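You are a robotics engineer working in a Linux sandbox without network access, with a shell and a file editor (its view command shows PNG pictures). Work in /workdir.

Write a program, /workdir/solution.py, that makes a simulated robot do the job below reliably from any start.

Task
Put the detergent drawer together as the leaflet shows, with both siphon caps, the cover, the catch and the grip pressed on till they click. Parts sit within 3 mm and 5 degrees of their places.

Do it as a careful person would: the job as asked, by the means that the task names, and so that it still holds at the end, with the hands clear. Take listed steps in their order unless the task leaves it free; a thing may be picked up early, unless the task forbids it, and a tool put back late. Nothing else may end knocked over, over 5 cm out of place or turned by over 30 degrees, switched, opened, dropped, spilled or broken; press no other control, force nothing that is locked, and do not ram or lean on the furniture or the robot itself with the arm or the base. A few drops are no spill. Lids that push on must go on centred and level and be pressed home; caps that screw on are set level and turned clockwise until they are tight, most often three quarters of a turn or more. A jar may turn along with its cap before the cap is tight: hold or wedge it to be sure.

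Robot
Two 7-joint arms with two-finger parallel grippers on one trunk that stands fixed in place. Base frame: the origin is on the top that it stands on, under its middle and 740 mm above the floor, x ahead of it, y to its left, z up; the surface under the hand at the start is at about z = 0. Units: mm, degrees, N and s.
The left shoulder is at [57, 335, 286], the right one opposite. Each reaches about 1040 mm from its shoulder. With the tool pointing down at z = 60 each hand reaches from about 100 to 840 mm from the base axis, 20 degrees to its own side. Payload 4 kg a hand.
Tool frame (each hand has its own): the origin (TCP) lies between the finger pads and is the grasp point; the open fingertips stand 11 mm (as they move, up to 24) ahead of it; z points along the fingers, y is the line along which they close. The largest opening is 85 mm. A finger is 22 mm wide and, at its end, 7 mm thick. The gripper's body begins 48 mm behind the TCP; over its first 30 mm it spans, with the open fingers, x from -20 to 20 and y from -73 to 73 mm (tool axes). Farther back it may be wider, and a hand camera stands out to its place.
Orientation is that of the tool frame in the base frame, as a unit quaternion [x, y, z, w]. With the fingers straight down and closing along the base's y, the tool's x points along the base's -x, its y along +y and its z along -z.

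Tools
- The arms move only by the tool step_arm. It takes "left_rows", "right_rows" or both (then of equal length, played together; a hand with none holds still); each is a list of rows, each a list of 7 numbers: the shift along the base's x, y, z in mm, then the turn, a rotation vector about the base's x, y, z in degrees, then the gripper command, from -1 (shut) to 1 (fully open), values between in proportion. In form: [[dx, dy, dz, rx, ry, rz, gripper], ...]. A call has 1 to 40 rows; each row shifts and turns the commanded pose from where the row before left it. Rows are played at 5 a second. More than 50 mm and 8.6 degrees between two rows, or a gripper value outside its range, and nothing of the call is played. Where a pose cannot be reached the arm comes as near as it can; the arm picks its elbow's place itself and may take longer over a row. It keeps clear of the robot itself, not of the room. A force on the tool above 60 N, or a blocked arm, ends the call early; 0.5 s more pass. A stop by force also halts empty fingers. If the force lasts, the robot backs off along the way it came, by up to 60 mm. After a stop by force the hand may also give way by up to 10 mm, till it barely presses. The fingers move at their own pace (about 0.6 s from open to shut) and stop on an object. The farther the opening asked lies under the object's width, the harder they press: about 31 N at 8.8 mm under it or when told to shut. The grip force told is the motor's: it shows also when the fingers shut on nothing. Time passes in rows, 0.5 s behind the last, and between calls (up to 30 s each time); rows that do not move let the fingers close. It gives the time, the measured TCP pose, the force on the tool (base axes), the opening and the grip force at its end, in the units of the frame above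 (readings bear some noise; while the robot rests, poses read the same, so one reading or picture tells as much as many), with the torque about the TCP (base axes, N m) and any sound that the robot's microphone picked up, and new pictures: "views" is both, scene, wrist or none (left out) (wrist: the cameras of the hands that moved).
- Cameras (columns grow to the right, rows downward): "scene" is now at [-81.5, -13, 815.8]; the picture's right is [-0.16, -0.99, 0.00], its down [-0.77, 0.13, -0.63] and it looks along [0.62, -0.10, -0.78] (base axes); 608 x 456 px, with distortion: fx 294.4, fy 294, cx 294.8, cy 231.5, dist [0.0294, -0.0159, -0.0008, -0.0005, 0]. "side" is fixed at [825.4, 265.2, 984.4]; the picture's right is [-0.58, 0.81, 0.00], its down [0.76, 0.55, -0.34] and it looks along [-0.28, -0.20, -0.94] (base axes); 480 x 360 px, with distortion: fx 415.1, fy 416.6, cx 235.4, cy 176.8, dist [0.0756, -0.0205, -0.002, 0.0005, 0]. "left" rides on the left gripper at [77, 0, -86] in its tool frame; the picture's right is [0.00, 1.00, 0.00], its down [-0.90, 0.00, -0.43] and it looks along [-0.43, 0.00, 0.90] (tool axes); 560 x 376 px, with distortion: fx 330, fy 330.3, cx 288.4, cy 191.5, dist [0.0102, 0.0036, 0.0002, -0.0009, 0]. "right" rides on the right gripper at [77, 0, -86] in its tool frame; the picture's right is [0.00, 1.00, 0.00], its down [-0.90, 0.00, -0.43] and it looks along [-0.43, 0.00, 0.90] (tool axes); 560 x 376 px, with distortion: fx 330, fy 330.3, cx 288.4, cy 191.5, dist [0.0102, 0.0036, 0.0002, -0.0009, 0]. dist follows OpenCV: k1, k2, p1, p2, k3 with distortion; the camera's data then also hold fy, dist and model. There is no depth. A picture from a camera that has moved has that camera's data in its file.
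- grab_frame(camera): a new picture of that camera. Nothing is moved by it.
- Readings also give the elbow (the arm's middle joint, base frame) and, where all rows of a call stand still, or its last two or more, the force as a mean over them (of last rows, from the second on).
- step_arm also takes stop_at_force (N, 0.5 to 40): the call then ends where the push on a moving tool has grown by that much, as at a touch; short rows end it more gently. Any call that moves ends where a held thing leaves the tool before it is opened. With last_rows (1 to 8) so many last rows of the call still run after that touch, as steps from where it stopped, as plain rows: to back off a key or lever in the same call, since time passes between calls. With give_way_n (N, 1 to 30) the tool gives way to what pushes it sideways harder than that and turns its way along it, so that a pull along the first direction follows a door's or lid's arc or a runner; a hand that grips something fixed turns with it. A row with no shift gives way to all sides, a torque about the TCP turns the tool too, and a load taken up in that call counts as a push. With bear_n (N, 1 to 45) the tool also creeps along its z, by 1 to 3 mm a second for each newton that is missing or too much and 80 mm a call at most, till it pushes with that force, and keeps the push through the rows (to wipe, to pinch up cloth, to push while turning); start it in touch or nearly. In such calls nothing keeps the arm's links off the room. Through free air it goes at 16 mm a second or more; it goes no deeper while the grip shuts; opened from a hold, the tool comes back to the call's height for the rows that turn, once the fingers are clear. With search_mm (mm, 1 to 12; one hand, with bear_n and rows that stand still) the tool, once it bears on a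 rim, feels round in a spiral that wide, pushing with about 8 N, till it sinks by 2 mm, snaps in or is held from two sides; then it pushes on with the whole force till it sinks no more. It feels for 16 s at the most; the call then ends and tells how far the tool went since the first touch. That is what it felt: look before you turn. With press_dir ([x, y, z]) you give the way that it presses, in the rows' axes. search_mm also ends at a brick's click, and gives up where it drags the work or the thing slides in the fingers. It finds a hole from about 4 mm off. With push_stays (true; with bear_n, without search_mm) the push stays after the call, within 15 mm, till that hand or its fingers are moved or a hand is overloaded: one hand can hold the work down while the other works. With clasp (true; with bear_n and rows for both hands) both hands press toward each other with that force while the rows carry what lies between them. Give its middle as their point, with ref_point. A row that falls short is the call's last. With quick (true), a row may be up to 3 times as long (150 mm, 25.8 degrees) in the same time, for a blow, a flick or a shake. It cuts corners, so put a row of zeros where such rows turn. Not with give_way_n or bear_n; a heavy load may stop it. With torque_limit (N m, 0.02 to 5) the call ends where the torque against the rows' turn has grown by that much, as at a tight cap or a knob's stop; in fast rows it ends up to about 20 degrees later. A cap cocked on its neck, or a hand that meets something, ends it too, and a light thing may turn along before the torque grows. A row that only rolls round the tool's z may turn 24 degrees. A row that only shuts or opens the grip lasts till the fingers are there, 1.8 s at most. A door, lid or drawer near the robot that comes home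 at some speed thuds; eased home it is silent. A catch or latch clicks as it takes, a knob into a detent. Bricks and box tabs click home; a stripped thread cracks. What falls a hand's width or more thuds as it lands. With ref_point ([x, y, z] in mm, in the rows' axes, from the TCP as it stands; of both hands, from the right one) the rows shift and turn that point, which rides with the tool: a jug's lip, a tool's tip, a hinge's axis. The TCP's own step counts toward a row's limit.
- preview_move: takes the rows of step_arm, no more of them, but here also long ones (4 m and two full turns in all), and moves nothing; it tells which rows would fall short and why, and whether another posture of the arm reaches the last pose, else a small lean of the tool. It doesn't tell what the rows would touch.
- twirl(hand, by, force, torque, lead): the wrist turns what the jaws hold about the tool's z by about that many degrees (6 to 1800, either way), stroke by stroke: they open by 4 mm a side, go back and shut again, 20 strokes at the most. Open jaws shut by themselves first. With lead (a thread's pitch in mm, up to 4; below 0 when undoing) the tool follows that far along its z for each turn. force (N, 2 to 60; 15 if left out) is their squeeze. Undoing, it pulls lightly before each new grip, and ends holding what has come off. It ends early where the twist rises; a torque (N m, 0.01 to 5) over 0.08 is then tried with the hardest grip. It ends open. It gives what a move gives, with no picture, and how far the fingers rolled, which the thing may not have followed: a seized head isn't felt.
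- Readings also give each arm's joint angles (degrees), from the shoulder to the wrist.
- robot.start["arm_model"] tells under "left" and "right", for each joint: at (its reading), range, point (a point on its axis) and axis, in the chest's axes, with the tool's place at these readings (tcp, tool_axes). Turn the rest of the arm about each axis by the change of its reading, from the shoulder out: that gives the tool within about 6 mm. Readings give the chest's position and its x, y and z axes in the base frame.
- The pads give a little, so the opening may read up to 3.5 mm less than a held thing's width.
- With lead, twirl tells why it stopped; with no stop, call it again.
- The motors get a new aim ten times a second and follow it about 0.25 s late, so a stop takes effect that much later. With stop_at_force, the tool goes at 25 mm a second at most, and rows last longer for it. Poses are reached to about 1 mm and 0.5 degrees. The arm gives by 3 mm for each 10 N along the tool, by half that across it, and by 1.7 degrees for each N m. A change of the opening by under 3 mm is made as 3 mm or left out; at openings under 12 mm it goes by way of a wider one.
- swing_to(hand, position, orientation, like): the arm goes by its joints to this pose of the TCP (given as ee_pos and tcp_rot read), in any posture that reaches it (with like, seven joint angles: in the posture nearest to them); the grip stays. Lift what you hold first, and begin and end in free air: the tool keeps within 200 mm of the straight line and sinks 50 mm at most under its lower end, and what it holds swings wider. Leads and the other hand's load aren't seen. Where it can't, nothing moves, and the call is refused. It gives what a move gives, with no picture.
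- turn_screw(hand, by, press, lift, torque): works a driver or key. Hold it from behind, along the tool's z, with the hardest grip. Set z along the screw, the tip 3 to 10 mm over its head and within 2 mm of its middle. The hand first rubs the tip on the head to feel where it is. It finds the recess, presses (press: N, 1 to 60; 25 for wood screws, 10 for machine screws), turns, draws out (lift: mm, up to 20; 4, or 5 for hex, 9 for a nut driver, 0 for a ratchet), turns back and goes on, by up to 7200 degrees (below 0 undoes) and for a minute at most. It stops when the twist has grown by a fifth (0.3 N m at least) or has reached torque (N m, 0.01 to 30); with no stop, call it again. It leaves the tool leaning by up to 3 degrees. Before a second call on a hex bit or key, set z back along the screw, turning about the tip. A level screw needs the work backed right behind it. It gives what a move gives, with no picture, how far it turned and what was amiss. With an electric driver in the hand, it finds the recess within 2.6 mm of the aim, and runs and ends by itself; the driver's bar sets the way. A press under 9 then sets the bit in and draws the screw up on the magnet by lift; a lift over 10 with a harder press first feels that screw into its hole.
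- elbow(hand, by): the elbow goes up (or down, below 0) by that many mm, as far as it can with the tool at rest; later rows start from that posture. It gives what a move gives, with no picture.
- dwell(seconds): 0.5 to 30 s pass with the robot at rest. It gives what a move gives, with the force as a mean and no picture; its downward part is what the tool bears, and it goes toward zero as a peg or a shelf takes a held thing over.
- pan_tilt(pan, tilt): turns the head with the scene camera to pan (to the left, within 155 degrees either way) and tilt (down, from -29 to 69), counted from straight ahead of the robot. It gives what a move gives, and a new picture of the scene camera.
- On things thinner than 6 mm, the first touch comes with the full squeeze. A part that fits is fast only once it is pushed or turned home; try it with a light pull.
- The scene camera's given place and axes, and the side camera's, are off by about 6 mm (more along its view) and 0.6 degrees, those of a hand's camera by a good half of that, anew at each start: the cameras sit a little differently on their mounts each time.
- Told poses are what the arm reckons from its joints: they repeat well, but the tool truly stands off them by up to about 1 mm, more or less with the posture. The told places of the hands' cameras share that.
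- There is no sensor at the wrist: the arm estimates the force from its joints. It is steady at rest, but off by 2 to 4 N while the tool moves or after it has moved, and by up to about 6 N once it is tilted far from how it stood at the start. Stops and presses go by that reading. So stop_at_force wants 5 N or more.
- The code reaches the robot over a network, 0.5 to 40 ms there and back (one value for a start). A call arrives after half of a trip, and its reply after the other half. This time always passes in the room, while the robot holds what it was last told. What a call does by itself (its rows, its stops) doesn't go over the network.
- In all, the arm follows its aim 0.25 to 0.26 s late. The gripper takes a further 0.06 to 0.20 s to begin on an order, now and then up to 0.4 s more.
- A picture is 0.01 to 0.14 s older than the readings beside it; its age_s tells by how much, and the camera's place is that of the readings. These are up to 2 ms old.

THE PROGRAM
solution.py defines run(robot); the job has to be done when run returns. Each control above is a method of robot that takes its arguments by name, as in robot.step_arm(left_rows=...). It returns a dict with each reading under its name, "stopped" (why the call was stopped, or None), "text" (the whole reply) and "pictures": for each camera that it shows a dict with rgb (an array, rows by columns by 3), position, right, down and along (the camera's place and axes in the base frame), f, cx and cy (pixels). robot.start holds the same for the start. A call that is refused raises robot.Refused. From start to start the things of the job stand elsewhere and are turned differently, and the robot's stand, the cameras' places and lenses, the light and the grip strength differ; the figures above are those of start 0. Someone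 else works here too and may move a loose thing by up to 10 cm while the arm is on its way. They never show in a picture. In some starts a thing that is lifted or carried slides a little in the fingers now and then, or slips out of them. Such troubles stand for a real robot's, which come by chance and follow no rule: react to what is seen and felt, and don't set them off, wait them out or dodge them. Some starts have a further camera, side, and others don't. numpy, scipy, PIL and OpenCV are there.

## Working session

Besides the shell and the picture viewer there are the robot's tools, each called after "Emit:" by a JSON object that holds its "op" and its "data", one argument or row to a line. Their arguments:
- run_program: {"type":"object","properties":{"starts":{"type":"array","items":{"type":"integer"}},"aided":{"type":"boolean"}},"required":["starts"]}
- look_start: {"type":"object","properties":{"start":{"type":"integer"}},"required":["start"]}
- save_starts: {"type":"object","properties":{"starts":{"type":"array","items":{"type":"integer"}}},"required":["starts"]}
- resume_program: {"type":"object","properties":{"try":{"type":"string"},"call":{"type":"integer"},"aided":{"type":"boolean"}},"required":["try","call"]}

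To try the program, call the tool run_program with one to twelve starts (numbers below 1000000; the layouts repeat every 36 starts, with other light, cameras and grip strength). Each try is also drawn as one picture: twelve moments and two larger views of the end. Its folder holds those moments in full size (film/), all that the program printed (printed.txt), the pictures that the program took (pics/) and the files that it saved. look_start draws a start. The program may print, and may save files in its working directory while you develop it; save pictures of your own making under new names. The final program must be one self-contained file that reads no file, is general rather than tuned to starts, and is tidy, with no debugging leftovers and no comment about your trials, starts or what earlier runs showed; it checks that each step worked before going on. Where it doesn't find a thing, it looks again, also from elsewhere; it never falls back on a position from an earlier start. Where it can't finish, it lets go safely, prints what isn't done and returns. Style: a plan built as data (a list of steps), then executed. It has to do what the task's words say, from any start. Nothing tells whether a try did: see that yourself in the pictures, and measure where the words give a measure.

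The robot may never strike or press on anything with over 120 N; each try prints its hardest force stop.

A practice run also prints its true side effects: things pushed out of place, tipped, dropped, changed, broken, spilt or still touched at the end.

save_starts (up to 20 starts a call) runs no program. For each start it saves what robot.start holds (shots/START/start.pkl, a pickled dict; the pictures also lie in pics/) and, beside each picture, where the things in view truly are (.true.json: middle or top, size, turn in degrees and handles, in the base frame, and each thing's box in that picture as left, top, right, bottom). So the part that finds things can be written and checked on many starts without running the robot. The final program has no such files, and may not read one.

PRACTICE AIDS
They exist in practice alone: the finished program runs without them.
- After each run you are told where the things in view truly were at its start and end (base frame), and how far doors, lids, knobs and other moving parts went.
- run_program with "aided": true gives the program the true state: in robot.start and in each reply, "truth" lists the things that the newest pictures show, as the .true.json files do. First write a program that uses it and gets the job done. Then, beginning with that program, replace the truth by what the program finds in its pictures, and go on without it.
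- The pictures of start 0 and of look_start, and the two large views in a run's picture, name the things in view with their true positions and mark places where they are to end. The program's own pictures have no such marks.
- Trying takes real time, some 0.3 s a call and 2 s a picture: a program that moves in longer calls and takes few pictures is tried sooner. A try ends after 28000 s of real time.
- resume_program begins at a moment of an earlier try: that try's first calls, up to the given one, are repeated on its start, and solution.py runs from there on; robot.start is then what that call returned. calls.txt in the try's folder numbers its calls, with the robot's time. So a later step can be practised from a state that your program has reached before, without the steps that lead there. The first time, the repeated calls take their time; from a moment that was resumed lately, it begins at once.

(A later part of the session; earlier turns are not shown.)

```bash
cd /workdir && sed -n 461,980p solution.py
```

```text
        self.size = np.array(rgb.shape[1::-1])
        self.image = cv2.GaussianBlur(255 * (rgb / 255) ** 0.7, (0, 0), 0.7)
        self.earlier, self.likenesses = [], {}
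        self.grain = max(np.percentile(norm(self.image[1:] - self.image[:-1]), 40), 0.8)
        rgb = cv2.GaussianBlur(rgb, (0, 0), 0.8)
        self.light, self.clipped = np.log(rgb + 8), rgb > 245
        self.tint = self.light[..., ::2] - self.light[..., 1:2]
        self.table = np.zeros(2, np.float32)
        self.open = np.ones(rgb.shape[:2], np.float32)
        self.open = self.past(own)

    def past(self, among):
        """The part of the picture that these shapes, at their poses, leave open."""
        mask = np.ones_like(self.open)
        for shape, T in among:
            for solid in shape.solids:
                corners = self.pixels(apply(T, solid.corners)).clip(-2000, 2000)
                cv2.fillConvexPoly(mask, cv2.convexHull(corners.astype(np.int32)), 0)
        return self.open * cv2.erode(mask, np.ones((5, 5)))

    def pixels(self, points):
        x, y, z = np.moveaxis((points - self.eye) @ self.pose[:3, :3], -1, 0)
        z = np.maximum(z, 0.25 * np.hypot(x, y) + 1e-6)
        x, y = x / z, y / z
        k1, k2, p1, p2 = self.lens["dist"][:4]
        r = np.minimum(x * x + y * y, 2.5)
        bulge = 1 + k1 * r + k2 * r * r
        return np.stack([self.lens["f"] * (x * bulge + 2 * p1 * x * y + p2 * (r + 2 * x * x)) + self.lens["cx"],
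                         self.lens["fy"] * (y * bulge + 2 * p2 * x * y + p1 * (r + 2 * y * y)) + self.lens["cy"]], -1)

    def sample(self, layer, points):
        """A layer of the picture at a grid of points; zero outside the picture."""
        return cv2.remap(layer, np.atleast_3d(self.pixels(points)).astype(np.float32), None, cv2.INTER_LINEAR)

    def shows(self, points):
        return self.sample(self.open, np.reshape(points, (1, -1, 3)))[0] > 0.9

    def tint_near(self, colour):
        """The pixels' tints less the table's, an overexposed channel being taken as bright as that colour would make it."""
        wanted = np.float32(np.insert(self.table + colour, 1, 0))
        excess = self.light - wanted
        light = self.light + self.clipped * np.minimum(excess.max(-1, keepdims=True) - excess, 0.35)
        return np.where(self.clipped.all(-1, keepdims=True), np.float32(WHITE), light[..., ::2] - light[..., 1:2] - self.table)

    def likeness(self, colours):
        """How much each pixel is of one of these colours, from 0 to 1."""
        for red, blue in set(colours) - set(self.likenesses):
            tint = self.tint_near((red, blue))
            along, across = (tint @ np.float32(axis) / (red * red + blue * blue) for axis in ((red, blue), (-blue, red)))
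            self.likenesses[red, blue] = np.minimum(np.minimum(along - 0.35, 1.8 - along) / 0.25, (0.45 - abs(across)) / 0.15).clip(0, 1)
        return np.max([self.likenesses[colour] for colour in colours], 0)

    def edge_field(self):
        """For each pixel the nearby edge, as a vector of twice its normal's angle; only edges that the earlier images share."""
        fields = []
        for image in (self.image, *self.earlier):
            gx, gy = (cv2.Sobel(image, -1, *order) / 8 for order in ((1, 0), (0, 1)))
            size = np.hypot(norm(gx), norm(gy))
            weight = (size > 0.8 * cv2.dilate(size, np.ones((3, 3)))) * self.open / (size ** 2 + 40)
            fields.append(cv2.GaussianBlur(np.dstack([(gx * gx - gy * gy).sum(-1) * weight, (2 * gx * gy).sum(-1) * weight]), (0, 0), 1.2))
        return np.where((norm(fields[0]) < norm(fields[-1]))[..., None], fields[0], fields[-1])

    def bare(self):
        """How much each pixel is of the table's colour, from 0 to 1."""
        return np.clip(2.5 - norm(self.tint_near((0, 0))) / 0.035, 0, 1).astype(np.float32)


def commonest_tint(view, points, expected=None):
    tints = view.sample(view.tint, points[None])[0][view.shows(points)]
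    if expected is not None:
        tints = np.vstack([tints[norm(tints - expected) < 0.17], expected])
    counts, *bins = np.histogram2d(*tints.T, [np.arange(-0.6, 0.8, 0.01)] * 2)
    counts = ndimage.gaussian_filter(counts, 1.5)
    peak = [b[i] for b, i in zip(bins, np.unravel_index(counts.argmax(), counts.shape))]
    return np.median(tints[norm(tints - peak) < 0.05], 0)


@dataclass
class Fit:
    """A pose, the share of the expected edges that show, their length in pixels, and that of the plain ones among them.

    Of the edges that hold the pose along the frame's x, and of those along its y, the lesser share is weakest.
    """
    pose: np.ndarray
    support: float
    length: float
    evidence: float = 0.0
    weakest: float = 0.0

    @property
    def score(self):
        return (self.support - 0.45) * self.length


def hidden(among, eye, points, margin=0.0):
    """Which points the shapes in among, at their poses, hide from eye."""
    mask = np.zeros(len(points), bool)
    for shape, T in among:
        mask |= shape.hides(apply(inverse(T), eye), apply(inverse(T), points), margin)
    return mask


def edges_near(shape, T, view, reach, among, index=None):
    """For the edge points that view should show: the nearest edge in the picture, its offset and weight."""
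    if index is None:
        index = shape.seen_from(apply(inverse(T), view.eye))
        index = index[~hidden([*among, *view.own], view.eye, apply(T, shape.points[index]), 0.8)]
    at = view.pixels(apply(T, shape.points[index]))
    inside = ((at > 5) & (at < view.size - 6)).all(1)
    index, at = index[inside], at[inside]
    if not len(index):
        return None
    step = view.pixels(apply(T, shape.points[index] + shape.steps[index])) - at
    along = unit(step)
    across = along[:, ::-1] * (-1, 1)
    offsets = np.arange(-reach - 1, reach + 1.01, 0.5)
    lines = at[:, None] + offsets[:, None] * across[:, None]
    profiles = np.mean([[cv2.remap(image, (lines + a * along[:, None]).astype(np.float32), None, cv2.INTER_CUBIC,
                                   borderMode=cv2.BORDER_REPLICATE) for image in (view.image, *view.earlier)] for a in (-1.5, 0, 1.5)], 0)
    slope = 1 / np.mean(1 / (norm(profiles[:, :, 2:] - profiles[:, :, :-2]) + 0.01), 0)
    before, here, after, offsets = slope[:, :-2], slope[:, 1:-1], slope[:, 2:], offsets[2:-2]
    peaks = np.where((here >= before) & (here > after), here * np.exp(-(offsets / reach) ** 2), 0)
    best = np.arange(len(index)), peaks.argmax(1)
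    offset = offsets[best[1]] + 0.25 * (before[best] - after[best]) / np.minimum(before[best] - 2 * here[best] + after[best], -1e-6)
    strength = np.where(peaks[best] > 0, here[best], 0)
    washed_out = profiles[0, :, 2 * reach:2 * reach + 5].mean(-1).min(1) > 243
    return dict(view=view, points=shape.points[index], found=at + offset.clip(-reach, reach)[:, None] * across, across=across,
                length=norm(step) * np.where(washed_out, 0.2, 1), clear=np.clip(strength / view.grain / 2 - 1, 0, 1),
                strong=np.clip(strength / 25, 0, 1))


def fit(shape, start, views, give, frame=None, reaches=(6, 3, 2, 2), among=(), index=None):
    """Moves shape from start onto the edges in the views; give is how far it may go along and about frame's axes."""
    frame = pose(*apply(start, shape.middle)) if frame is None else frame
    local, move, give = inverse(frame) @ start, np.zeros(6), np.asarray(give, float)

    def misfit(move, edges):
        T = frame @ pose(*move) @ local
        return np.concatenate([((e["view"].pixels(apply(T, e["points"])) - e["found"]) * e["across"]).sum(1) for e in edges])

    for reach in reaches:
        edges = [e for view in views if (e := edges_near(shape, frame @ pose(*move) @ local, view, reach, among, index))]
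        if not edges:
            return Fit(start, 0.0, 0.0)
        length, clear, strong = (np.concatenate([e[key] for e in edges]) for key in ("length", "clear", "strong"))
        trust = length * clear * strong / max(length.sum(), 100) * 400 / reach
        for _ in range(4):
            error = misfit(move, edges)
            J = np.stack([misfit(move + 0.01 * step, edges) - error for step in np.eye(6)], 1) * 100
            weight = trust / (1 + (error / (0.25 * reach)) ** 2)
            move = move - np.linalg.solve(J.T @ (J * weight[:, None]) + np.diag(give ** -2), J.T @ (error * weight) + move / give ** 2)
    agree = clear * np.clip(2 - abs(misfit(move, edges)) / 0.6, 0, 1)
    holding = length[:, None] * unit(J[:, :2]) ** 2
    return Fit(frame @ pose(*move) @ local, agree @ length / length.sum(), length.sum(), (agree * np.sqrt(strong)) @ length,
               min(agree @ holding / (holding.sum(0) + 10)))


def in_batches(function, items, size=100):
    return np.concatenate([function(items[k:k + size]) for k in range(0, len(items), size)] or [[]])


def fit_widely(shape, start, view, give, frame, ranges, among=()):
    """The fit near start, unless one of the moves that ranges span (along and about frame's axes) leads to a clearly better one."""
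    index = shape.seen_from(apply(inverse(start), view.eye))
    at = view.pixels(apply(start, shape.points[index]))
    index = index[((at > -30) & (at < view.size + 30)).all(1)]
    if not len(index):
        return Fit(start, 0.0, 0.0)
    index = index[::len(index) // 250 + 1]
    points = apply(start, shape.points[index])
    step = view.pixels(apply(start, shape.points[index] + shape.steps[index])) - view.pixels(points)
    normals = np.c_[step[:, 1] ** 2 - step[:, 0] ** 2, -2 * step[:, 0] * step[:, 1]] / (norm(step)[:, None] + 1e-6)
    moves = np.array(list(itertools.product(*ranges)), float)
    field = view.edge_field() * view.past(among)[..., None]

    def score(moves):
        turned = apply(inverse(frame), points) @ Rotation.from_rotvec(moves[:, 3:], degrees=True).as_matrix().transpose(0, 2, 1)
        return (view.sample(field, apply(frame, turned + moves[:, None, :3])) * normals).sum((1, 2))

    scores = in_batches(score, moves)
    peaks = np.flatnonzero(scores == ndimage.maximum_filter(scores.reshape([len(r) for r in ranges]), 5).ravel())
    chosen = *peaks[np.argsort(-scores[peaks])[:4]], (scores * (norm(moves) < 3.5)).argmax()
    starts = [frame @ pose(*moves[k]) @ inverse(frame) @ start for k in chosen]
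    fits = [fit(shape, T, [view], give, frame, (3, 2, 2), among) for T in (start, *starts)]

    def merit(found):
        """Its evidence, less a toll for how far it is from start, most of all along the line of sight."""
        away = apply(found.pose, shape.corners) - apply(start, shape.corners)
        shift, ray = away.mean(0), unit(points.mean(0) - view.eye)
        unseen = max(abs(shift @ ray) - 2 * norm(np.cross(shift, ray)), 0)
        return found.evidence / max(found.length, fits[0].length, 1) - 0.06 * np.sqrt(norm(away).max()) - 0.03 * unseen

    return max(fits, key=merit)


def fit_body(shape, guess, view, among):
    """The fit of the drawer's body on the table near guess.

    One edge of a thin wall is easily taken for the other, so the fit hops on by a wall's thickness while that helps;
    and as the long walls fit anywhere along their length, a doubtful fit is sought farther that way.
    """
    start, give, fits = pose(*guess[:2, 3], rz=heading(guess[:, 0])), (3, 3, 1.5, 0.4, 0.4, 2), []
    for along in (np.arange(-12, 12.1, 1), np.arange(-48, 48.1, 1.5)):
        moves = along, np.arange(-12, 12.1, 1), (0, 2), [0], [0], np.arange(-4.5, 4.6, 0.75)
        fits.append(fit_widely(shape, start, view, give, start @ pose(z=25), moves, among))
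        for _ in range(3):
            hops = [fit(shape, fits[-1].pose @ pose(*hop), [view], give, reaches=(5, 3, 2, 2), among=among)
                    for hop in 3 * np.r_[np.eye(3), -np.eye(3)]]
            before, fits[-1] = fits[-1], max([fits[-1], *hops], key=lambda f: f.support + f.weakest)
            if fits[-1].weakest > 0.85 or fits[-1].weakest < before.weakest + 0.03:
                break
        if fits[0].weakest > 0.78 or not fits[0].length:
            break
    return fits[-1] if fits[-1].weakest > fits[0].weakest + 0.1 else fits[0]


def calibrate(picture, opening):
    """The pose of a hand's camera in the tool's frame, from where it sees its own fingers."""
    view, fingers = View(picture, NOMINAL_CAMERA), finger_shape(opening)
    marks = np.flatnonzero(fingers.marked)
    slope = np.hypot(*[norm(cv2.Sobel(view.image, -1, *order)) for order in ((1, 0), (0, 1))])
    slope = cv2.GaussianBlur(slope.clip(0, 150), (0, 0), 1)
    shifts = np.array(list(itertools.product(np.arange(-8, 8.1, 0.5), np.arange(-8, 8.1, 0.5), np.arange(-15, 15.1, 1.5))))
    shifts = shifts @ view.pose[:3, :3].T
    seen = in_batches(lambda some: view.sample(slope, fingers.points[marks] + some[:, None]).mean(1), shifts)
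    found = fit(fingers, pose(*shifts[seen.argmax()]), [view], (5, 5, 5, 0.3, 0.3, 0.3), view.pose, (3, 2, 2), index=marks)
    return inverse(found.pose) @ view.pose


def outline_template(shape, T, level, eyes, cell):
    """What the outlines seen from all eyes enclose of the plane at height level (above 0), and a rim round it (below 0)."""
    corners = apply(T, shape.corners)
    corners[:, :2] -= apply(T, shape.middle)[:2]
    outlines = [corners[:, :2] + (level - corners[:, 2:]) * (eye[:2] - corners[:, :2]) / (eye[2] - corners[:, 2:]) for eye in eyes]
    half = int((min(abs(o).max() for o in outlines) + 10) / cell) + 1
    inside = np.ones((2 * half + 1,) * 2, np.float32)
    for outline in outlines:
        inside *= cv2.fillConvexPoly(inside * 0, cv2.convexHull(((outline / cell + half) * 16).astype(np.int32)), 1, cv2.LINE_8, 4)
    rim = cv2.dilate(inside, np.ones((3, 3)), iterations=int(7 / cell)) - inside
    return inside / inside.sum() - rim / rim.sum()


def outline_matches(kind, rest, views, centre, extent, yaws, count=1, among=(), bounds=()):
    """The poses of that rest, within extent of centre, whose outline best fits the kind's colour in all views."""
    near = extent < 40
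    level = kind.level or min(apply(rest, kind.shape.middle)[2], apply(rest, kind.shape.corners)[:, 2].mean())
    cell = (1.0 if near else 2.0) * (1 if kind.shape.radius < 60 else 2)
    steps = np.arange(-int((extent + kind.shape.radius + 15) / cell), int((extent + kind.shape.radius + 15) / cell) + 1) * cell
    grid = np.stack(np.broadcast_arrays(steps + centre[0], steps[:, None] + centre[1], level), -1)
    seen = np.array([view.sample(view.past(among), grid) > 0.9 for view in views])
    like = np.array([view.sample(view.likeness(kind.colours), grid) for view in views])
    inland = np.min([offset - grid @ side for side, offset in bounds] + [np.full(grid.shape[:2], np.inf)], 0)
    hull = np.where(seen.any(0) & (inland > 30), np.where(seen, like, 1).min(0), 0.3).astype(np.float32)
    eyes = [view.eye - (*centre[:2], 0) for view in views if near and view.shows((*centre[:2], level))[0]] or [np.array([0, 0, 1e5])]
    turned = [pose(rz=yaw) @ rest for yaw in yaws]
    scores = np.array([cv2.filter2D(hull, -1, outline_template(kind.shape, T, level, eyes, cell), borderType=cv2.BORDER_REPLICATE)
                       for T in turned])
    best = np.where((norm(grid[..., :2] - centre[:2]) <= extent) & (inland > 65), scores.max(0), -1)
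    matches = []
    for _ in range(count):
        at = np.unravel_index(best.argmax(), best.shape)
        if best[at] > 0.25:
            T = turned[scores[:, at[0], at[1]].argmax()]
            matches.append(shifted(T, (*(grid[at] - apply(T, kind.shape.middle))[:2], 0)))
        best[norm(grid - grid[at]) < 0.6 * kind.shape.radius] = -1
    return matches


def colour_share(kind, T, views):
    """How much of the thing's middle has its colour, where the views show it."""
    inner = apply(T, (kind.shape.points + kind.shape.middle) / 2)
    like = np.concatenate([view.sample(view.likeness(kind.colours), inner[None])[0][view.shows(inner)] for view in views])
    return like.mean() if len(like) else 0.0


def spun(T, shape, degrees):
    """T turned about the upright through the shape's middle."""
    middle = pose(*apply(T, shape.middle))
    return middle @ pose(rz=degrees) @ inverse(middle) @ T


def flipped(kind, T):
    """T with the thing's top and underside swapped."""
    return T @ pose(*kind.shape.middle) @ pose(rx=180) @ pose(*-kind.shape.middle)


def rated(shape, found, views, among):
    """A fit to several views, judged by each on its own, as the cameras' poses are a little off."""
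    if len(views) < 2:
        return found
    each = [fit(shape, found.pose, [view], (2, 2, 1, 0.3, 0.3, 0.5), reaches=(3, 2), among=among) for view in views]
    length = sum(f.length for f in each)
    return Fit(found.pose, sum(f.support * f.length for f in each) / max(length, 1), length)


def settle(kind, guess, views, among=()):
    """The fit of a thing that rests near guess."""
    shape = kind.shape
    views = [view for view in views if view.shows(apply(guess, shape.points)).mean() > 0.25]
    if not views:
        return Fit(guess, 0.0, 0.0)
    spin = 0 if kind.turns > 2 and abs(guess[2, 2]) > 0.9 else 12
    if kind is LEAFLET:
        starts = [fit_against_table(shape, guess, views)]
    else:
        starts = outline_matches(kind, guess, views, apply(guess, shape.middle), 16, range(-spin, spin + 1, 3)) + [guess]
    give = 8, 8, 1 if shape.radius > 50 else 0.2, 0.3, 0.3, spin + 0.1
    found = max((fit(shape, T, views, give, among=among) for T in starts), key=lambda f: f.score)
    found = rated(shape, found, views, among)
    return found if colour_share(kind, found.pose, views) > max(0.2, 1.15 - found.support) else Fit(guess, 0.0, 0.0)


def settle_either_way(kind, guess, views, among):
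    """As settle, but a part with a socket that fits poorly is also tried the other way up."""
    found = settle(kind, guess, views, among)
    other = settle(kind, flipped(kind, guess), views, among) if kind.socket and found.support < 0.7 else found
    return other if other.support > found.support + 0.1 else found


def search(kind, rests, views, centre, extent, among, bounds):
    """All fits of a kind of thing that rests within extent of centre."""
    fits = []
    for rest in rests:
        upright = abs(rest[2, 2]) > 0.9
        yaws = [0] if upright and kind.turns > 2 else range(0, 180 if upright or kind.socket else 360, 10)
        for T in outline_matches(kind, rest, views, centre, extent, yaws, 4, among, bounds):
            guesses = [spun(T, kind.shape, turn) for turn in ((0,) if upright and kind.turns > 1 else (0, 180))]
            if kind is LEAFLET:    # it leans back from the work
                guesses = [max(guesses, key=lambda guess: guess[:3, 1] @ (guess[:3, 3] - centre))]
            fits.append(max((settle_either_way(kind, guess, views, among) for guess in guesses), key=lambda f: f.support))
    return fits


def coloured_cells(kind, views, cells, among):
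    """For each of a grid of points, how surely all views that see it show the kind's colour there."""
    likes, shown = [], []
    for view in views:
        like = view.likeness(kind.colours)
        if kind.colours == [GREY]:
            step = np.subtract(GREY, WHITE)
            like = like * ((cv2.GaussianBlur(view.tint_near(GREY), (0, 0), 1) - WHITE) @ step / (step @ step) * 2.5 - 0.75).clip(0, 1)
        likes.append(view.sample(cv2.morphologyEx(np.float32(like), cv2.MORPH_CLOSE, np.ones((5, 5))), cells))
        shown.append(view.sample(view.open, cells) > 0.9)
    likes, shown = np.array(likes), np.array(shown)
    likely = (likes * shown > 0.3).sum(0) > 1
    for view, seen in zip(views, shown) if likely.any() else ():
        seen[likely] &= ~in_batches(functools.partial(hidden, among, view.eye, margin=0.5), cells[likely], 10000)
    return np.where(shown, likes, 1).min(0) * likely * (shown.sum(0) > 1)


def search_tumbled(kind, views, centre, among, guesses):
    """Fits of a thing that may lie anyhow near centre, in or against others: a swarm of poses climbs into its colour."""
    shape, cell, size, random = kind.shape, 2.5, (128, 128, 54), np.random.default_rng(0)
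    corner = np.r_[centre[:2] - 160, -5]
    cells = corner + cell * np.moveaxis(np.indices(size), 0, -1)
    matter = coloured_cells(kind, views, cells.reshape(-1, size[2], 3), among).reshape(size) * (cells[..., 2] >= 0)
    if matter.sum() < 5:
        return []
    rim = random.permutation(len(shape.points))[:80]
    outward = unit(shape.faces[rim].sum(1))
    points = np.vstack([shape.points[rim] - 1.5 * outward, shape.filling[0][:80], shape.points[rim] + 4 * outward]) - shape.middle
    weights = np.repeat((1, 1, -1.5), 80)

    def score(poses):
        at = (points @ Rotation.from_quat(poses[:, 3:]).as_matrix().transpose(0, 2, 1) + poses[:, None, :3] - corner) / cell
        return ndimage.map_coordinates(matter, np.moveaxis(at, -1, 0), order=1) @ weights

    swarm = np.c_[random.choice(cells.reshape(-1, 3), 6000, p=matter.ravel() / matter.sum()), unit(random.normal(size=(6000, 4)))]
    scores = in_batches(score, swarm, 500)
    for stride in np.geomspace(1, 0.15, 48):
        moved = swarm + stride * random.normal(size=swarm.shape) * np.repeat((4, 0.1), (3, 4)) * (random.random(swarm.shape) < 0.5)
        better = in_batches(score, moved, 500)
        swarm[better > scores], scores = moved[better > scores], np.maximum(better, scores)
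        best = np.argsort(-scores)[:int(0.9 * len(scores))]
        swarm, scores = swarm[best], scores[best]
    starts = [pose(*p[:3], *Rotation.from_quat(p[3:]).as_rotvec(degrees=True)) @ pose(*-shape.middle) for p in swarm[:20]]
    fits = [fit(shape, T, views, (4, 4, 4, 8, 8, 8), reaches=(6, 4, 3, 2), among=among) for T in (*starts, *guesses)]
    fits = [f for f in fits if score(np.r_[apply(f.pose, shape.middle), Rotation.from_matrix(f.pose[:3, :3]).as_quat()][None])[0] > 0.5 * scores[0]]
    return [rated(shape, f, views, among) for f in sorted(fits, key=lambda f: -f.score)[:3]]


def fit_on_floor(kind, middle, floor, views, among):
    """The best fit of a part that rests near middle, on a floor of that height."""
    shape = kind.shape
    starts = [pose(rz=yaw) @ rest for rest in kind.rests for yaw in range(0, 360, 30 if kind.turns > 2 else 15)]
    starts = [shifted(T, (*(middle - apply(T, shape.middle))[:2], floor)) for T in starts]
    starts += [flipped(kind, T) for T in starts[:1] if kind.socket]
    fits = [fit(shape, T, views, (4, 4, 0.5, 0.3, 0.3, 10), among=among) for T in starts]
    return rated(shape, max(fits, key=lambda f: f.score), views, among)


def fit_against_table(shape, start, views):
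    """Fits only the outline that a large thing has against the table, whatever is printed on it."""
    outlines = [copy.copy(view) for view in views]
    for view in outlines:
        view.image = np.dstack([cv2.GaussianBlur(cv2.medianBlur(view.bare(), 5), (0, 0), 1) * 100] * 3)
    return fit(shape, start, outlines, (40, 40, 1, 0.3, 0.3, 10), reaches=(40, 20, 10, 5)).pose


def has_socket(kind, T, view, among):
    """Whether the underside of a part at T shows a socket, darker than its rim; None if that cannot be told."""
    circle, socket = np.array([about_z(a)[:, 0] for a in range(0, 360, 15)]), np.r_[kind.socket, 0]
    points = apply(T, [circle * size for size in (0.25 * socket, 0.5 * socket, 0.75 * socket, (socket + kind.shape.high) / 2)])
    if angle(view.eye - T[:3, 3], -T[:3, 2]) > 62 or view.shows(points).mean() < 0.9 or hidden(among, view.eye, points[1]).any():
        return None
    light = view.sample(view.image, points).sum(-1)
    darkness = 1 - np.percentile(light[:3], 10) / np.median(light[3])
    return None if 0.15 < darkness < 0.27 else darkness > 0.2


# ---------------------------------------------------------------- the robot

@dataclass
class Hold:
    """A part in the fingers, with its pose in the tool's frame as taken, after its last slide, and as last seen.

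    It slides the way that it is pulled; down is that way's angle about the tool's y when it was taken.
    """
    thing: Thing
    width: float
    down: float
    taken: np.ndarray
    settled: np.ndarray
    seen: np.ndarray
    image: np.ndarray = None
    poor: bool = False


class Arm:
    """One arm: its readings, its camera's calibration, what it holds, and the postures that it has last come through."""

    def __init__(self, name, start):
        chest = pose(*start["chest position"])
        chest[:3, :3] = np.array(start["chest axes"]).T
        self.name, self.chain = name, Chain(start["arm_model"][name], chest)
        self.asked, self.hold, self.trail = 85.0, None, []
        self.read(start)
        self.camera, self.table = calibrate(start["pictures"][name], self.opening), None

    def read(self, reply):
        self.joints = np.array(reply[self.name + "_joint angles"], float)
        self.opening = float(reply[self.name + "_grip_width"])
        self.force = np.array(reply[self.name + "_ft_force"], float)
        self.tool = pose(*reply[self.name + "_ee_pos"])
        self.tool[:3, :3] = Rotation.from_quat(reply[self.name + "_tcp_rot"]).as_matrix()

    def links(self, joints):
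        """The tool's pose, and balls that fill the upper arm (the first five), the forearm and the wrist."""
        tool, points, _ = self.chain.forward(joints)
        shoulder, elbow, wrist = points[1::2]
        centres = np.vstack([np.linspace(shoulder, elbow, 6)[1:], np.linspace(elbow, wrist, 6)[1:],
                             np.linspace(wrist, apply(tool, (0, 0, -200)), 3)[1:]])
        return tool, np.c_[centres, np.full(len(centres), 52.0)]


class Rig:
    """The robot's calls.  Each move notices when a held part is gone."""

    def __init__(self, robot):
        self.robot = robot
        self.arms = [Arm(name, robot.start) for name in ("left", "right")]
        self.clicks = 0

    def listen(self, reply):
        self.clicks += any(sound in str(reply.get("heard")) for sound in ("snap", "click"))
        return reply

    def call(self, tool, **arguments):
        reply = self.listen(getattr(self.robot, tool)(**arguments))
        for arm in self.arms:
            arm.read(reply)
        for arm in self.arms:
            if arm.hold:
                thing = arm.hold.thing
                thing.pose = arm.tool @ arm.hold.seen
                if arm.opening < min(0.5 * arm.hold.width, 3) or "left the" in str(reply["stopped"]):
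                    arm.hold, thing.astray = None, True
                    raise Failed(f"the {thing.name} has left the fingers")
        return reply

    def step(self, arm, goal, pace=20.0, touch=None):
        """Moves the tool straight to goal by pace mm a row, or till it meets a push of touch N; tells whether it was stopped."""
        shift, turn = goal[:3, 3] - arm.tool[:3, 3], turn_between(arm.tool, goal)
        count = int(np.clip(np.ceil(max(norm(shift) / pace, norm(turn) / 5)), 1, 40))
        rows = [[*(shift / count).tolist(), *(turn / count).tolist(), float(arm.asked / 42.5 - 1)]] * count
        return bool(self.call("step_arm", **{arm.name + "_rows": rows}, **({"stop_at_force": touch} if touch else {}))["stopped"])

    def bear(self, arm, force, shift=(0, 0, 0), **options):
        """Pushes straight down with so many newtons, and meanwhile moves on by shift."""
        count = min(8 + int(norm(np.array(shift)) / 6), 40)
        rows = [[*np.divide(shift, count).tolist(), 0, 0, 0, arm.asked / 42.5 - 1]] * count
        return self.call("step_arm", **{arm.name + "_rows": rows}, bear_n=force, press_dir=[0, 0, -1], **options)

    def swing(self, arm, joints, start=None):
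        """Moves the joints to a posture, in shorter swings where a long one is refused."""
        start, goal = arm.joints if start is None else start, arm.chain.forward(joints)[0]
        try:
            self.call("swing_to", hand=arm.name, position=goal[:3, 3].tolist(), like=joints.tolist(),
                      orientation=Rotation.from_matrix(goal[:3, :3]).as_quat().tolist())
        except self.robot.Refused:
            if abs(joints - start).max() < 10:
                self.step(arm, goal, 5, 15)
            else:
                self.swing(arm, (start + joints) / 2, start)
                self.swing(arm, joints, (start + joints) / 2)
        if norm(arm.tool[:3, 3] - goal[:3, 3]) > 8 or norm(turn_between(arm.tool, goal)) > 4:
            raise Failed(f"the {arm.name} arm did not get there")

    def set_fingers(self, arm, opening):
        if opening != arm.asked:
            arm.asked = opening
            self.step(arm, arm.tool)

    def picture(self, arm):
        """A picture from the hand's camera, which also tells the tool's turn more finely than the readings do."""
        self.call("dwell", seconds=0.5)
        picture = self.listen(self.robot.grab_frame(camera=arm.name))["pictures"][arm.name]
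        arm.tool[:3, :3] = (camera_pose(picture) @ inverse(NOMINAL_CAMERA))[:3, :3]
        return picture
```

```bash
cd /workdir && sed -n 981,1470p solution.py
```

```text
# ---------------------------------------------------------------- the room, and ways through it

CELL = 5.0
GROUND = np.stack(np.broadcast_arrays(np.arange(-300, 1201, CELL), np.arange(-900, 1101, CELL)[:, None], 0.0), -1)
CLUTTER_HEIGHT = 45
WANTED_MARGIN = 20


def placed(balls, T):
    return np.c_[apply(T, balls[:, :3]), balls[:, 3]]


def gap_between(balls, others):
    return (norm(balls[:, None, :3] - others[:, :3]) - balls[:, 3:] - others[:, 3]).min()


def bare_table(view):
    """The cells of GROUND where view shows the table top; its seams are bridged."""
    return cv2.morphologyEx(view.sample(view.bare() * view.open, GROUND), cv2.MORPH_CLOSE, np.ones((3, 3))) > 0.5


def table_axes(top):
    """The directions along and across a long table, from points on it: its long edges run straight."""
    turns = np.array([about_z(a) for a in np.arange(-90, 90, 0.5)])
    across = top @ turns[:, :, 1].T
    low, high = across.min(0), across.max(0)
    at_edge = ((across < low + 25) | (across > high - 25)).sum(0)
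    return turns[(at_edge * (high - low < 1.2 * (high - low).min())).argmax()].T[:2]


class Room:
    """What the arms have to keep clear of: the table, walls along it, the things on it and each other."""

    def __init__(self, arms, scene):
        self.arms = arms
        self.things = [Thing("trunk", TRUNK, pose())] + [Thing("column", COLUMN, pose(*arm.chain.shoulder[:2])) for arm in arms]
        self.from_clutter = np.full(GROUND.shape[:2], 1e3)
        radius = norm(GROUND)
        scene.table = commonest_tint(scene, GROUND[(radius > 120) & (radius < 380)])
        self.tint, wide = scene.table, GROUND * 1.7
        self.top = wide[ndimage.binary_opening(scene.sample(scene.bare(), wide) > 0.5, iterations=3)]
        self.along, self.across = table_axes(self.top)
        self.edges = [(side, (self.top @ side).max()) for side in (self.across, -self.across)]
        self.walls = [(side, max(offset - 35, *(arm.chain.shoulder @ side + 70 for arm in arms))) for side, offset in self.edges]

    def shapes(self, but=()):
        return [(t.kind.shape, t.pose) for t in self.things if t.pose is not None and t not in but]

    def map_clutter(self, views):
        """Marks what is neither bare table nor a known thing."""
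        seen = np.any([view.sample(view.past(self.shapes()), GROUND) > 0.9 for view in views], 0)
        clutter = ndimage.binary_opening(seen & ~np.any([bare_table(view) for view in views], 0), np.ones((3, 3)))
        self.from_clutter = CELL * (ndimage.distance_transform_edt(~clutter) - 0.5)

    def likeliest_place(self, thing, views):
        """Where on the table, away from the other things, the views show most of a thing's colour."""
        masks = [view.past(self.shapes([thing])) for view in views]
        like = sum(view.sample(view.likeness(thing.kind.colours) * mask, GROUND) for view, mask in zip(views, masks))
        like /= sum(view.sample(mask, GROUND) for view, mask in zip(views, masks)) + 1
        inland = np.all([GROUND @ side < offset - 40 for side, offset in self.edges], 0) & (norm(GROUND) < 950)
        return GROUND.reshape(-1, 3)[ndimage.gaussian_filter(like * inland * (self.from_clutter > 0), 3).argmax()]

    def gaps(self, balls, but=()):
        """How near each ball comes to anything but the table top and the arms; 40 at the most."""
        centres, radii = balls[:, :3], balls[:, 3]
        cells = np.rint((centres[:, :2] - GROUND[0, 0, :2]) / CELL).astype(int).clip(0, np.array(GROUND.shape[1::-1]) - 1)
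        gaps = np.maximum(self.from_clutter[cells[:, 1], cells[:, 0]], centres[:, 2] - CLUTTER_HEIGHT)
        for side, offset in self.walls:
            gaps = np.minimum(gaps, offset - centres @ side)
        for thing in self.things:
            if thing.pose is not None and thing not in but:
                shape, local = thing.kind.shape, (centres - thing.pose[:3, 3]) @ thing.pose[:3, :3]
                near = np.maximum(shape.low - local, local - shape.high).max(1) - radii < 40
                if near.any():
                    gaps[near] = np.minimum(gaps[near], shape.distance(local[near]) - thing.kind.berth)
        return np.minimum(gaps - radii, 40)

    def gap(self, balls, but=()):
        return self.gaps(balls, but).min()

    def parked(self, arm):
        """A posture high above the work, close to the arm's own shoulder."""
        return np.array([heading(self.along), 0, 0, 52, 0, 102, 90]) * arm.chain.signs

    def arm_gap(self, arm, joints, hand, but=()):
        """How near the arm and the balls in its hand come to anything, the other arm being parked."""
        other = self.arms[arm is self.arms[0]]
        other_tool, other_links = other.links(self.parked(other))
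        other_links = np.vstack([other_links, placed(np.array([[0, 0, -30, 75], [25, 0, -130, 90]]), other_tool)])
        tool, links = arm.links(joints)
        hand = placed(hand, tool)
        bulky = hand[hand[:, 3] > 10]
        return min(self.gap(np.vstack([links[2:], hand]), but), gap_between(np.vstack([links, bulky]), other_links) - 15,
                   gap_between(bulky, links[:5]) - 10, (np.vstack([links, bulky]) @ (0, 0, 1, -1)).min() - 3)

    def posture(self, arm, tool, hand, also=(), but=()):
        """Joints for tool, and for each pose in also as reached from there, all clear and within range; or None."""
        best = None
        for swivel in (0, 20, -20, 40, -40, 60, -60):
            joints = arm.chain.posture(tool, swivel)
            if joints is None or arm.chain.ease(joints) < 4:
                continue
            joints = arm.chain.follow(joints, tool, 2, keep=2)
            postures = [joints] + [arm.chain.follow(joints, T, 4) for T in also]
            slack = min(map(arm.chain.ease, postures))
            if slack > (best[0] + 3 if best else 5) and all(self.arm_gap(arm, q, hand, but) > 1.5 for q in postures):
                best = slack, postures
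                if slack > 14:
                    break

    def sweep(self, arm, first, last, lift, straight):
        """Postures from first to last, the tool raised by lift on the way; it goes straight, or as the joints swing it."""
        start, end = (arm.chain.forward(q)[0][:3, 3] for q in (first, last))
        count = int(max(abs(last - first).max() / 6, norm(end - start) / 15, lift / 6, 1)) + 1
        postures = [first]
        for share in np.arange(1, count) / count:
            joints, place = first + share * (last - first), start + share * (end - start)
            place[2] += lift * min(1, 5 * share, 5 - 5 * share)
            if not straight:
                swung = arm.chain.forward(joints)[0][:3, 3]
                place = np.r_[swung[:2], max(swung[2], place[2])]
            postures.append(arm.chain.brought(joints, place))
        return postures + [last]

    def route(self, arm, first, last, hand, but=(), loaded=False):
        """The postures of a clear way from first to last, or None; a load goes straight and low if it can."""
        def hand_gap(joints):
            balls = placed(hand, arm.chain.forward(joints)[0])
            return min(self.gap(balls, but), (balls @ (0, 0, 1, -1)).min())

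        def room_for_arm(joints):
            return min(self.arm_gap(arm, joints, hand, but), 5 * arm.chain.slack(joints))

        least, start, end = min(1, room_for_arm(first), room_for_arm(last)) - 1, hand_gap(first) - 1.5, hand_gap(last) - 1.5
        best = 0, None
        for straight, lift in itertools.product((loaded, not loaded), (0, 30, 60, 100, 160, 240)):
            postures = self.sweep(arm, first, last, lift, straight)
            margin = WANTED_MARGIN
            for k, joints in enumerate(postures[1:-1], 1):
                gap = hand_gap(joints)
                if gap < min(start + 3 * k, end + 3 * (len(postures) - 1 - k)):
                    margin = min(margin, gap)
                if margin <= best[0] or room_for_arm(joints) < least:
                    break
            else:
                best = margin + 4, postures
                if best[0] >= WANTED_MARGIN:
                    break
        return best[1] and thinned(arm.chain, best[1], np.clip(best[0] / 2, 3, 8))


def thinned(chain, postures, tolerance):
    """The few postures between which plain joint moves stay near the way that all of them make (elbow and wrist less so)."""
    def marks(joints):
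        tool, points, _ = chain.forward(joints)
        return tool[:3, 3], points[3] / 2, points[5] / 2

    places, kept, first = [marks(q) for q in postures], [], 0
    while first < len(postures) - 1:
        last = first + 1
        for end in range(first + 2, len(postures)):
            between = np.linspace(postures[first], postures[end], end - first + 1)
            stray = np.array([marks(q) for q in between[1:-1]]) - places[first + 1:end]
            if norm(stray).max() > tolerance or abs(postures[end] - postures[first]).max() > 100:
                break
            last = end
        kept.append(postures[last])
        first = last
    return kept


# ---------------------------------------------------------------- choosing hands and grasps

SPREAD = 14        # how much wider than a part the fingers open
APPROACH = 60      # how far before a part the hand stops to look
LIFT = 75          # how high a part is lifted off the table
REGRASP_COST = 22
SWITCH_COST = 5


@dataclass
class Seat:
    """A part's place on the body.  The part meets its guide mouth above there, and may be let go of loose above."""
    pose: np.ndarray
    mouth: float
    loose: float
    click: bool = False
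    overhangs: bool = False

    @property
    def entered(self):
        """The height below which the part is in its guide."""
        return max(self.mouth - 10, self.mouth / 2 + 0.75)


@dataclass
class Stance:
    """Postures for taking or leaving a part: at it, backed off along the fingers, and moved clear by lift."""
    at: np.ndarray
    back: np.ndarray
    up: np.ndarray
    lift: np.ndarray


@dataclass
class Grasp:
    """The tool's pose in a part's frame, the width that the fingers close on, and how far they are open before.

    The grasps of one group differ in depth only.  A makeshift one may stand aside from the part's middle,
    and has the balls that fill its hand.
    """
    tool: np.ndarray
    width: float
    opening: float
    cost: float
    group: int
    makeshift: bool = False
    aside: float = 0.0
    hand: np.ndarray = None


@dataclass
class Move:
    """One carry of a part.  Without take, the part is in the hand already."""
    arm: Arm
    grasp: Grasp
    take: Stance
    leave: Stance
    target: np.ndarray
    seated: bool
    cost: float


@functools.cache
def grasps(kind):
    """All grasps that the pinches of a kind allow."""
    found = []
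    face = np.array([(x, 0, -z) for x in np.arange(-10.5, 11, 1.0) for z in np.arange(0.5, 30, 1.0)])
    for number, pinch in enumerate(kind.pinches):
        opening = min(pinch.width + SPREAD, 85)
        balls = gripper_balls(opening, pinch.width)
        place = pose(*pinch.point) @ {"x": pose(rz=90), "y": pose(), "z": pose(rx=90)}[pinch.axis]
        offsets = np.unique(np.linspace(-pinch.play, pinch.play, 5))
        for group, (flip, lean, offset) in enumerate(itertools.product((0, 180), np.arange(-180, 180, 7.5), offsets)):
            for depth in pinch.depth - np.arange(0, 11, 1.25):
                tip = place @ pose(rz=flip) @ pose(ry=180 + lean) @ pose(offset, 0, depth)
                area = min((kind.shape.distance(apply(tip, face + (0, side * (pinch.width / 2 - 0.4), 0))) < 0).sum() for side in (-1, 1))
                T = tip @ pose(z=-fingertip(pinch.width))
                if area > pinch.area and (kind.shape.distance(apply(T, balls[:, :3])) - balls[:, 3]).min() > 1:
                    end_on = max(22 - angle((T @ NOMINAL_CAMERA)[:3, 3], (0, 0, 1)), 0)
                    cost = pinch.cost + 250 / area + 0.3 * (pinch.depth - depth + abs(offset)) + 0.7 * end_on
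                    found += [Grasp(pose(rz=180 * k / pinch.copies) @ T, pinch.width, opening, cost, group + 500 * k + 10000 * number)
                              for k in range(pinch.copies)]
    return found


def crosswise_grasps(thing, seed, squeeze):
    """Grasps of a part just as it lies: the fingers close across it anywhere, from above or aslant.

    Their hands count as slimmer by squeeze, which comes off the clearance that they keep.
    """
    shape, random, found, rounded = thing.kind.shape, np.random.default_rng(seed), [], thing.kind.turns > 2
    filling, volume = apply(thing.pose, shape.filling[0]), shape.filling[1]
    spine = apply(thing.pose, np.linspace((0, 0, 3), (0, 0, shape.high[2] - 3), 12))
    for group in range(20000 if rounded else 12000):
        down = random.normal((0, 0, -1), random.choice((0.01, 0.04, 0.15, 0.5)))
        axes = thing.pose[:3, :3].T
        if rounded:
            axes = axes[2], unit(np.cross(axes[2], random.normal(down, float(abs(axes[2, 2]) > 0.95))))
        skew = random.normal(0, random.choice((0.01, 0.2)), 3) * (1, 1, 0.3 + 0.7 * rounded)
        across = unit(random.choice(axes) + skew) * random.choice((-1, 1))
        down = unit(down - (down @ across) * across)
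        tip = pose(*random.choice(filling))
        tip[:3, :3] = np.c_[np.cross(across, down), across, down]
        tip = tip @ pose(random.uniform(-9, 9), 0, random.uniform(0, 5))
        x, _, z = apply(inverse(tip), spine).T
        if down[2] > -0.5 or rounded and abs(across @ axes[0]) < 0.7 and not ((abs(x) < 9) & (z < -1.5)).any():
            continue
        x, y, z = apply(inverse(tip), filling).T
        y, beside = (y[(abs(x) < half) & (abs(z + 15) < 15)] for half in (11, 17))
        if len(y) < 8 or np.ptp(y) > 76 or (area := len(y) * volume / np.ptp(y)) < 25:
            continue
        width, spread = np.ptp(y) + 0.5, random.choice((5, 7, 9, SPREAD))
        opening, aside = min(width + spread, 85), random.uniform(-1, 1) * (spread / 2 - 1.5) * random.choice((0, 1))
        tool = inverse(thing.pose) @ tip @ pose(0, (y.min() + y.max()) / 2 + aside, -fingertip(width))
        hand = gripper_balls(opening, width, snug=True)
        if (shape.distance(apply(tool, hand[:, :3])) - hand[:, 3]).min() > 1:
            lever = norm(np.cross(filling.mean(0) - tip[:3, 3], across))
            cost = 1000 / area + lever / 4 + 30 * norm(skew) + (SPREAD - spread + 2 * abs(aside)) + 6 * (np.ptp(beside) - np.ptp(y))
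            found.append(Grasp(tool, width, opening, cost, group, True, aside, hand - (0, 0, 0, squeeze)))
    return found


def makeshift_grasps(choices, thing, T, room):
    """The best of some grasps that leave room for the fingers, however crowded the part lies at pose T."""
    def hand_gaps(some):
        balls = np.vstack([placed(grasp.hand, T @ grasp.tool) for grasp in some])
        return np.minimum(room.gaps(balls, [thing]), balls @ (0, 0, 1, -1) + 1).reshape(len(some), -1).min(1).clip(None, 8)

    found = [replace(grasp, cost=grasp.cost + 40 / gap - 2 * gap) for grasp, gap in zip(choices, in_batches(hand_gaps, choices, 30)) if gap > 1.5]
    found = (grasp for grasp in sorted(found, key=lambda grasp: grasp.cost)
             if room.gap(placed(between_fingers(grasp.opening, grasp.width), T @ grasp.tool), [thing]) > 0)
    return list(itertools.islice(found, 150))


def load_balls(kind):
    points = kind.shape.points[::len(kind.shape.points) // 70 + 1]
    return np.c_[points, np.zeros(len(points))]


def rolls(thing):
    return thing.kind.turns > 2 and abs(thing.pose[2, 2]) < 0.3


def free_slides(thing, room):
    """A point on a part's top for the fingertips, and the shifts that it can be slid or rolled by, first those to open places."""
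    plumb = thing.middle + np.arange(0, 30, 0.5)[:, None] * (0, 0, 1)
    top = plumb[np.flatnonzero(thing.kind.shape.distance(apply(inverse(thing.pose), plumb)) < 0.2).max(initial=0)]
    ways, lengths = [about_z(turn)[:, 0] for turn in range(0, 360, 15)], (8, 14, 20, 28, 40, 56, 80, 120, 160)
    top = top + max((length * way for length in range(9) for way in ways),
                    key=lambda by: min(room.gap(np.r_[top + by, 0][None], [thing]), 14.8) - norm(by) / 10)
    if rolls(thing):
        ways, lengths = [about_z(heading(thing.pose[:3, 2]) + turn)[:, 0] for turn in (-90, 90)], range(3, 46, 2)
    balls, options = placed(load_balls(thing.kind), raised(thing.pose, 2.5)), []
    for length, way in itertools.product(lengths, ways):
        steps = np.linspace(0, np.r_[length * way, 0], length // 8 + 2)
        if room.gap(steps + (*top, 8), [thing]) > 0:
            gaps = [room.gap(balls + step, [thing]) for step in steps]
            if min(gaps) > min(gaps[0] - 1, 4) - 1.5 * rolls(thing):
                options.append((max(norm(top + length * way), 650) + length / 4 - 3 * min(gaps[-1], 20), length * way))
    return top, [shift for _, shift in sorted(options, key=lambda option: option[0])]


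def roomiest(shifts, choices, thing, room):
    """Those shifts of a part after which grasps from straight above have room, the best first."""
    upright = [grasp for grasp in choices if tilt(thing.pose @ grasp.tool) < 8 and grasp.opening - grasp.width < 8 and grasp.cost < 40][:800]
    options = []
    for shift in shifts[:120]:
        if costs := [grasp.cost for grasp in makeshift_grasps(upright, thing, shifted(thing.pose, shift), room)]:
            options.append((np.mean((costs + [80] * 4)[:5]) + norm(shift) / 8, shift))
    return [shift for _, shift in sorted(options, key=lambda option: option[0])[:25]]


def reach_cost(arm, tools):
    """A first guess at how hard these tool poses are to reach; infinite where they are out of reach."""
    wrists = tools[:, :3, 3] - arm.chain.hand * tools[:, :3, 2] - arm.chain.shoulder
    near, far = norm(wrists), norm(wrists + (0, 0, 80))
    cost = np.clip((far - 690) / 8, 0, None) + np.clip((300 - near) / 15, 0, None)
    return np.where((np.maximum(near, far) < 728) & (np.minimum(near, far) > 255) & (tools[:, 2, 2] < -0.4), cost, np.inf)


def tilt(tools):
    return np.degrees(np.arccos(np.clip(-tools[..., 2, 2], -1, 1)))


def shunned(avoid, arm, tool):
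    """Whether that arm has already failed at a pose like this."""
    return any(arm is a and norm(turn_between(tool, T)) < 20 and norm((tool - T)[:3, 3]) < 90 for a, T in avoid)


class Planner:
    """Finds the next carry that brings a part to its seat by one of the choices of grasp, if need be by way of the table."""

    def __init__(self, room, thing, choices, body, seat, arm, avoid):
        self.room, self.thing, self.seat, self.arm, self.avoid = room, thing, seat, arm, avoid
        self.grasps = choices + ([Grasp(inverse(arm.hold.seen), arm.opening, min(arm.opening + SPREAD, 85), np.inf, -1, True)] if arm.hold else [])
        self.tools, self.widths, self.costs, self.groups, self.makeshift = (
            np.array([getattr(grasp, name) for grasp in self.grasps]) for name in ("tool", "width", "cost", "group", "makeshift"))
        self.tips = fingertip(self.widths)
        self.seats = [body.pose @ seat.pose @ pose(rz=360 * k / thing.kind.turns) for k in range(thing.kind.turns)]
        self.seat_costs = {arm: [self.guess(arm, raised(T, seat.loose), True) for T in self.seats] for arm in room.arms}
        self.rests, self.stances = thing.kind.rests[thing.kind in (COMB, FLAP):], {}

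    def guess(self, arm, T, seated=False):
        """A first guess at the cost of each grasp of the part at pose T."""
        tools = T @ self.tools
        lowest = tools[:, 2, 3] + self.tips * tools[:, 2, 2] - 11 * abs(tools[:, 2, 0]) - (self.widths / 2 + 14) * abs(tools[:, 2, 1])
        clear = np.where(self.makeshift, lowest > -4, (lowest > -0.2) & (abs(tools[:, 2, 1]) < 0.3))
        for side, offset in self.room.walls:
            clear &= (tools[:, :3, 3] - arm.chain.hand * tools[:, :3, 2]) @ side < offset - 55
        leaning = (tilt(tools) / 7.5) ** 2 + ((tilt(tools) - 45).clip(0) / 2) ** 2 if seated else (tilt(tools) / 15) ** 2
        return np.where(clear, reach_cost(arm, tools) + leaning + (12 * tools[:, 2, 1]) ** 2 + 8 * (lowest < 1), np.inf)

    def stance(self, arm, T, grasp, seated):
        key = arm, T.tobytes(), grasp
        if key not in self.stances:
            tool = raised(T, self.seat.loose * seated) @ self.tools[grasp]
            rise = max(self.seat.mouth - self.seat.loose + 30, 50) if seated else LIFT
            opening = min(self.widths[grasp] + 0.6 * SPREAD, 85) if seated else self.grasps[grasp].opening
            hand = gripper_balls(opening, self.widths[grasp]) if self.grasps[grasp].hand is None else self.grasps[grasp].hand
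            way_in = np.vstack([placed(hand, tool @ pose(z=-d)) for d in (0, 20, 40)])
            upward = seated or self.room.gap(placed(hand, raised(tool, rise)), [self.thing]) > 1.5
            lift, postures = rise * (np.array([0, 0, 1]) if upward else -tool[:3, 2]), None
            if not shunned(self.avoid, arm, tool) and self.room.gap(way_in, [self.thing]) > 1.5:
                postures = self.room.posture(arm, tool, hand, (tool @ pose(z=-APPROACH), shifted(tool, lift)), [self.thing])
            self.stances[key] = postures and Stance(*postures, lift)
        return self.stances[key]

    def moves(self, source, targets, seated, last_arm):
        """The carries from source (None: the hand) to any of targets, the cheapest first."""
        options = []
        for arm in self.room.arms:
            if source is None:
                taking = np.where((self.groups < 0) & (arm is last_arm), 0, np.inf)
            else:
                taking = self.guess(arm, source) + self.costs + SWITCH_COST * (arm is not last_arm)
            for k, target in enumerate(targets):
                cost = taking + (self.seat_costs[arm][k] if seated else self.guess(arm, target))
                order = np.argsort(cost)[:np.isfinite(cost).sum()]
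                ahead = 0 if seated or not len(order) else self.outlook(target)
                options += [(cost[g] + ahead, cost[g], arm, g, target) for g in order[np.unique(self.groups[order], return_index=True)[1]]]
        for _, cost, arm, grasp, target in sorted(options, key=lambda option: option[0])[:6000]:
            take = None if source is None else self.stance(arm, source, grasp, False)
            leave = (take or source is None) and self.stance(arm, target, grasp, seated)
            if leave:
                swing = abs(leave.up - (take.up if take else arm.joints)).max()
                yield Move(arm, self.grasps[grasp], take, leave, target, seated, cost + swing / 30)

    def outlook(self, T):
        """A first guess at the cost of going on from pose T to the seat."""
        direct = min((self.guess(arm, T) + self.costs + np.min(self.seat_costs[arm], 0)).min() for arm in self.room.arms)
        way = norm((T - self.seats[0])[:2, 3]) + norm((T - self.thing.pose)[:2, 3])
        return (0 if self.makeshift.all() else min(direct, 100 + 40 * (1 - T[2, 2]))) + way / 100

    def spots(self, rests):
        """Poses in which the part can be put down on the bare table in one of rests."""
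        kind, room = self.thing.kind, self.room
        places = [u * room.along + w * room.across for u in range(150, 760, 25) for w in range(-250, 301, 25)]
        gaps = [room.gap(np.array([[*place[:2], z, kind.shape.radius] for z in (5, 25)]), [self.thing]) for place in places]
        chosen = []
        for gap, place in sorted(zip(gaps, places), key=lambda p: norm(p[1] - self.thing.middle) / 12 - p[0]):
            if gap > 12 and all(norm(place - other) > 90 for other in chosen):
                chosen.append(place)
        poses = []
        for rest in rests:
            for place, yaw in itertools.product(chosen[:8], range(0, 360, 15 if rest[2, 2] > 0.9 and kind.turns > 2 else 30)):
                T = pose(rz=yaw) @ rest
                poses.append(shifted(T, place - apply(T, kind.shape.middle) * (1, 1, 0)))
        return poses

    def stops(self, source, rests, last_arm):
        """The cheapest carries from source to the table, each to another place or with another end up."""
        tried = []
        for move in self.moves(source, self.spots(rests), False, last_arm):
            if all(norm((move.target - T)[:3, 3]) > 1 or angle(move.target[:3, 2], T[:3, 2]) > 1 for T in tried):
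                tried.append(move.target)
                yield move

    def best(self, source, last_arm, stops):
        """The first carry of the cheapest way found with at most so many stops, and the whole way's cost."""
        direct = min(itertools.islice(self.moves(source, self.seats, True, last_arm), 12), key=lambda move: move.cost, default=None)
        best = (direct, direct.cost) if direct else (None, np.inf)
        if stops and best[1] > REGRASP_COST + 10:
            for move in itertools.islice(self.stops(source, self.rests, last_arm), 6):
                cost = move.cost + REGRASP_COST + self.best(move.target, move.arm, stops - 1)[1]
                if cost < np.inf:
                    return (move, cost) if cost < best[1] else best
        return best

    def put_away(self, onward=None):
        """A move that takes the part, from the hand or from where it lies, to a free spot; or None.

        It prefers a spot from which the planner onward finds a way to the seat.  If nothing else serves, the part is
        left as it lies, though it may topple.
        """
        kind, source, found = self.thing.kind, None if self.arm.hold else self.thing.pose, None
        rolled = [rest @ pose(rz=roll) for rest in kind.rests[1:] for roll in np.arange(0, 360, max(360 / kind.turns, 30))[1:]]
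        for rests in (self.rests, rolled, [kind.rests[0], kind.grounded(self.thing.pose)]):
            for move in itertools.islice(self.stops(source, rests, self.arm), 6):
                if not onward or onward.best(move.target, move.arm, 1)[0]:
                    return move
                found = found or move
        return found

    def next_move(self):
        """The move to make now, or None."""
        if self.arm.hold:
            return (None if self.arm.hold.poor else self.best(None, self.arm, 0)[0]) or self.put_away()
        if self.thing.pose[2, 2] < -0.7:
            return self.put_away(self)
        return self.best(self.thing.pose, self.arm, 1)[0] or self.best(self.thing.pose, self.arm, 2)[0]


# ---------------------------------------------------------------- skills

GOOD = 0.6         # the share of a thing's edges that has to show
FAIR = 0.5         # the same for a part in the hand or in the body
ATTEMPTS = 9       # how often a step is taken up again
```

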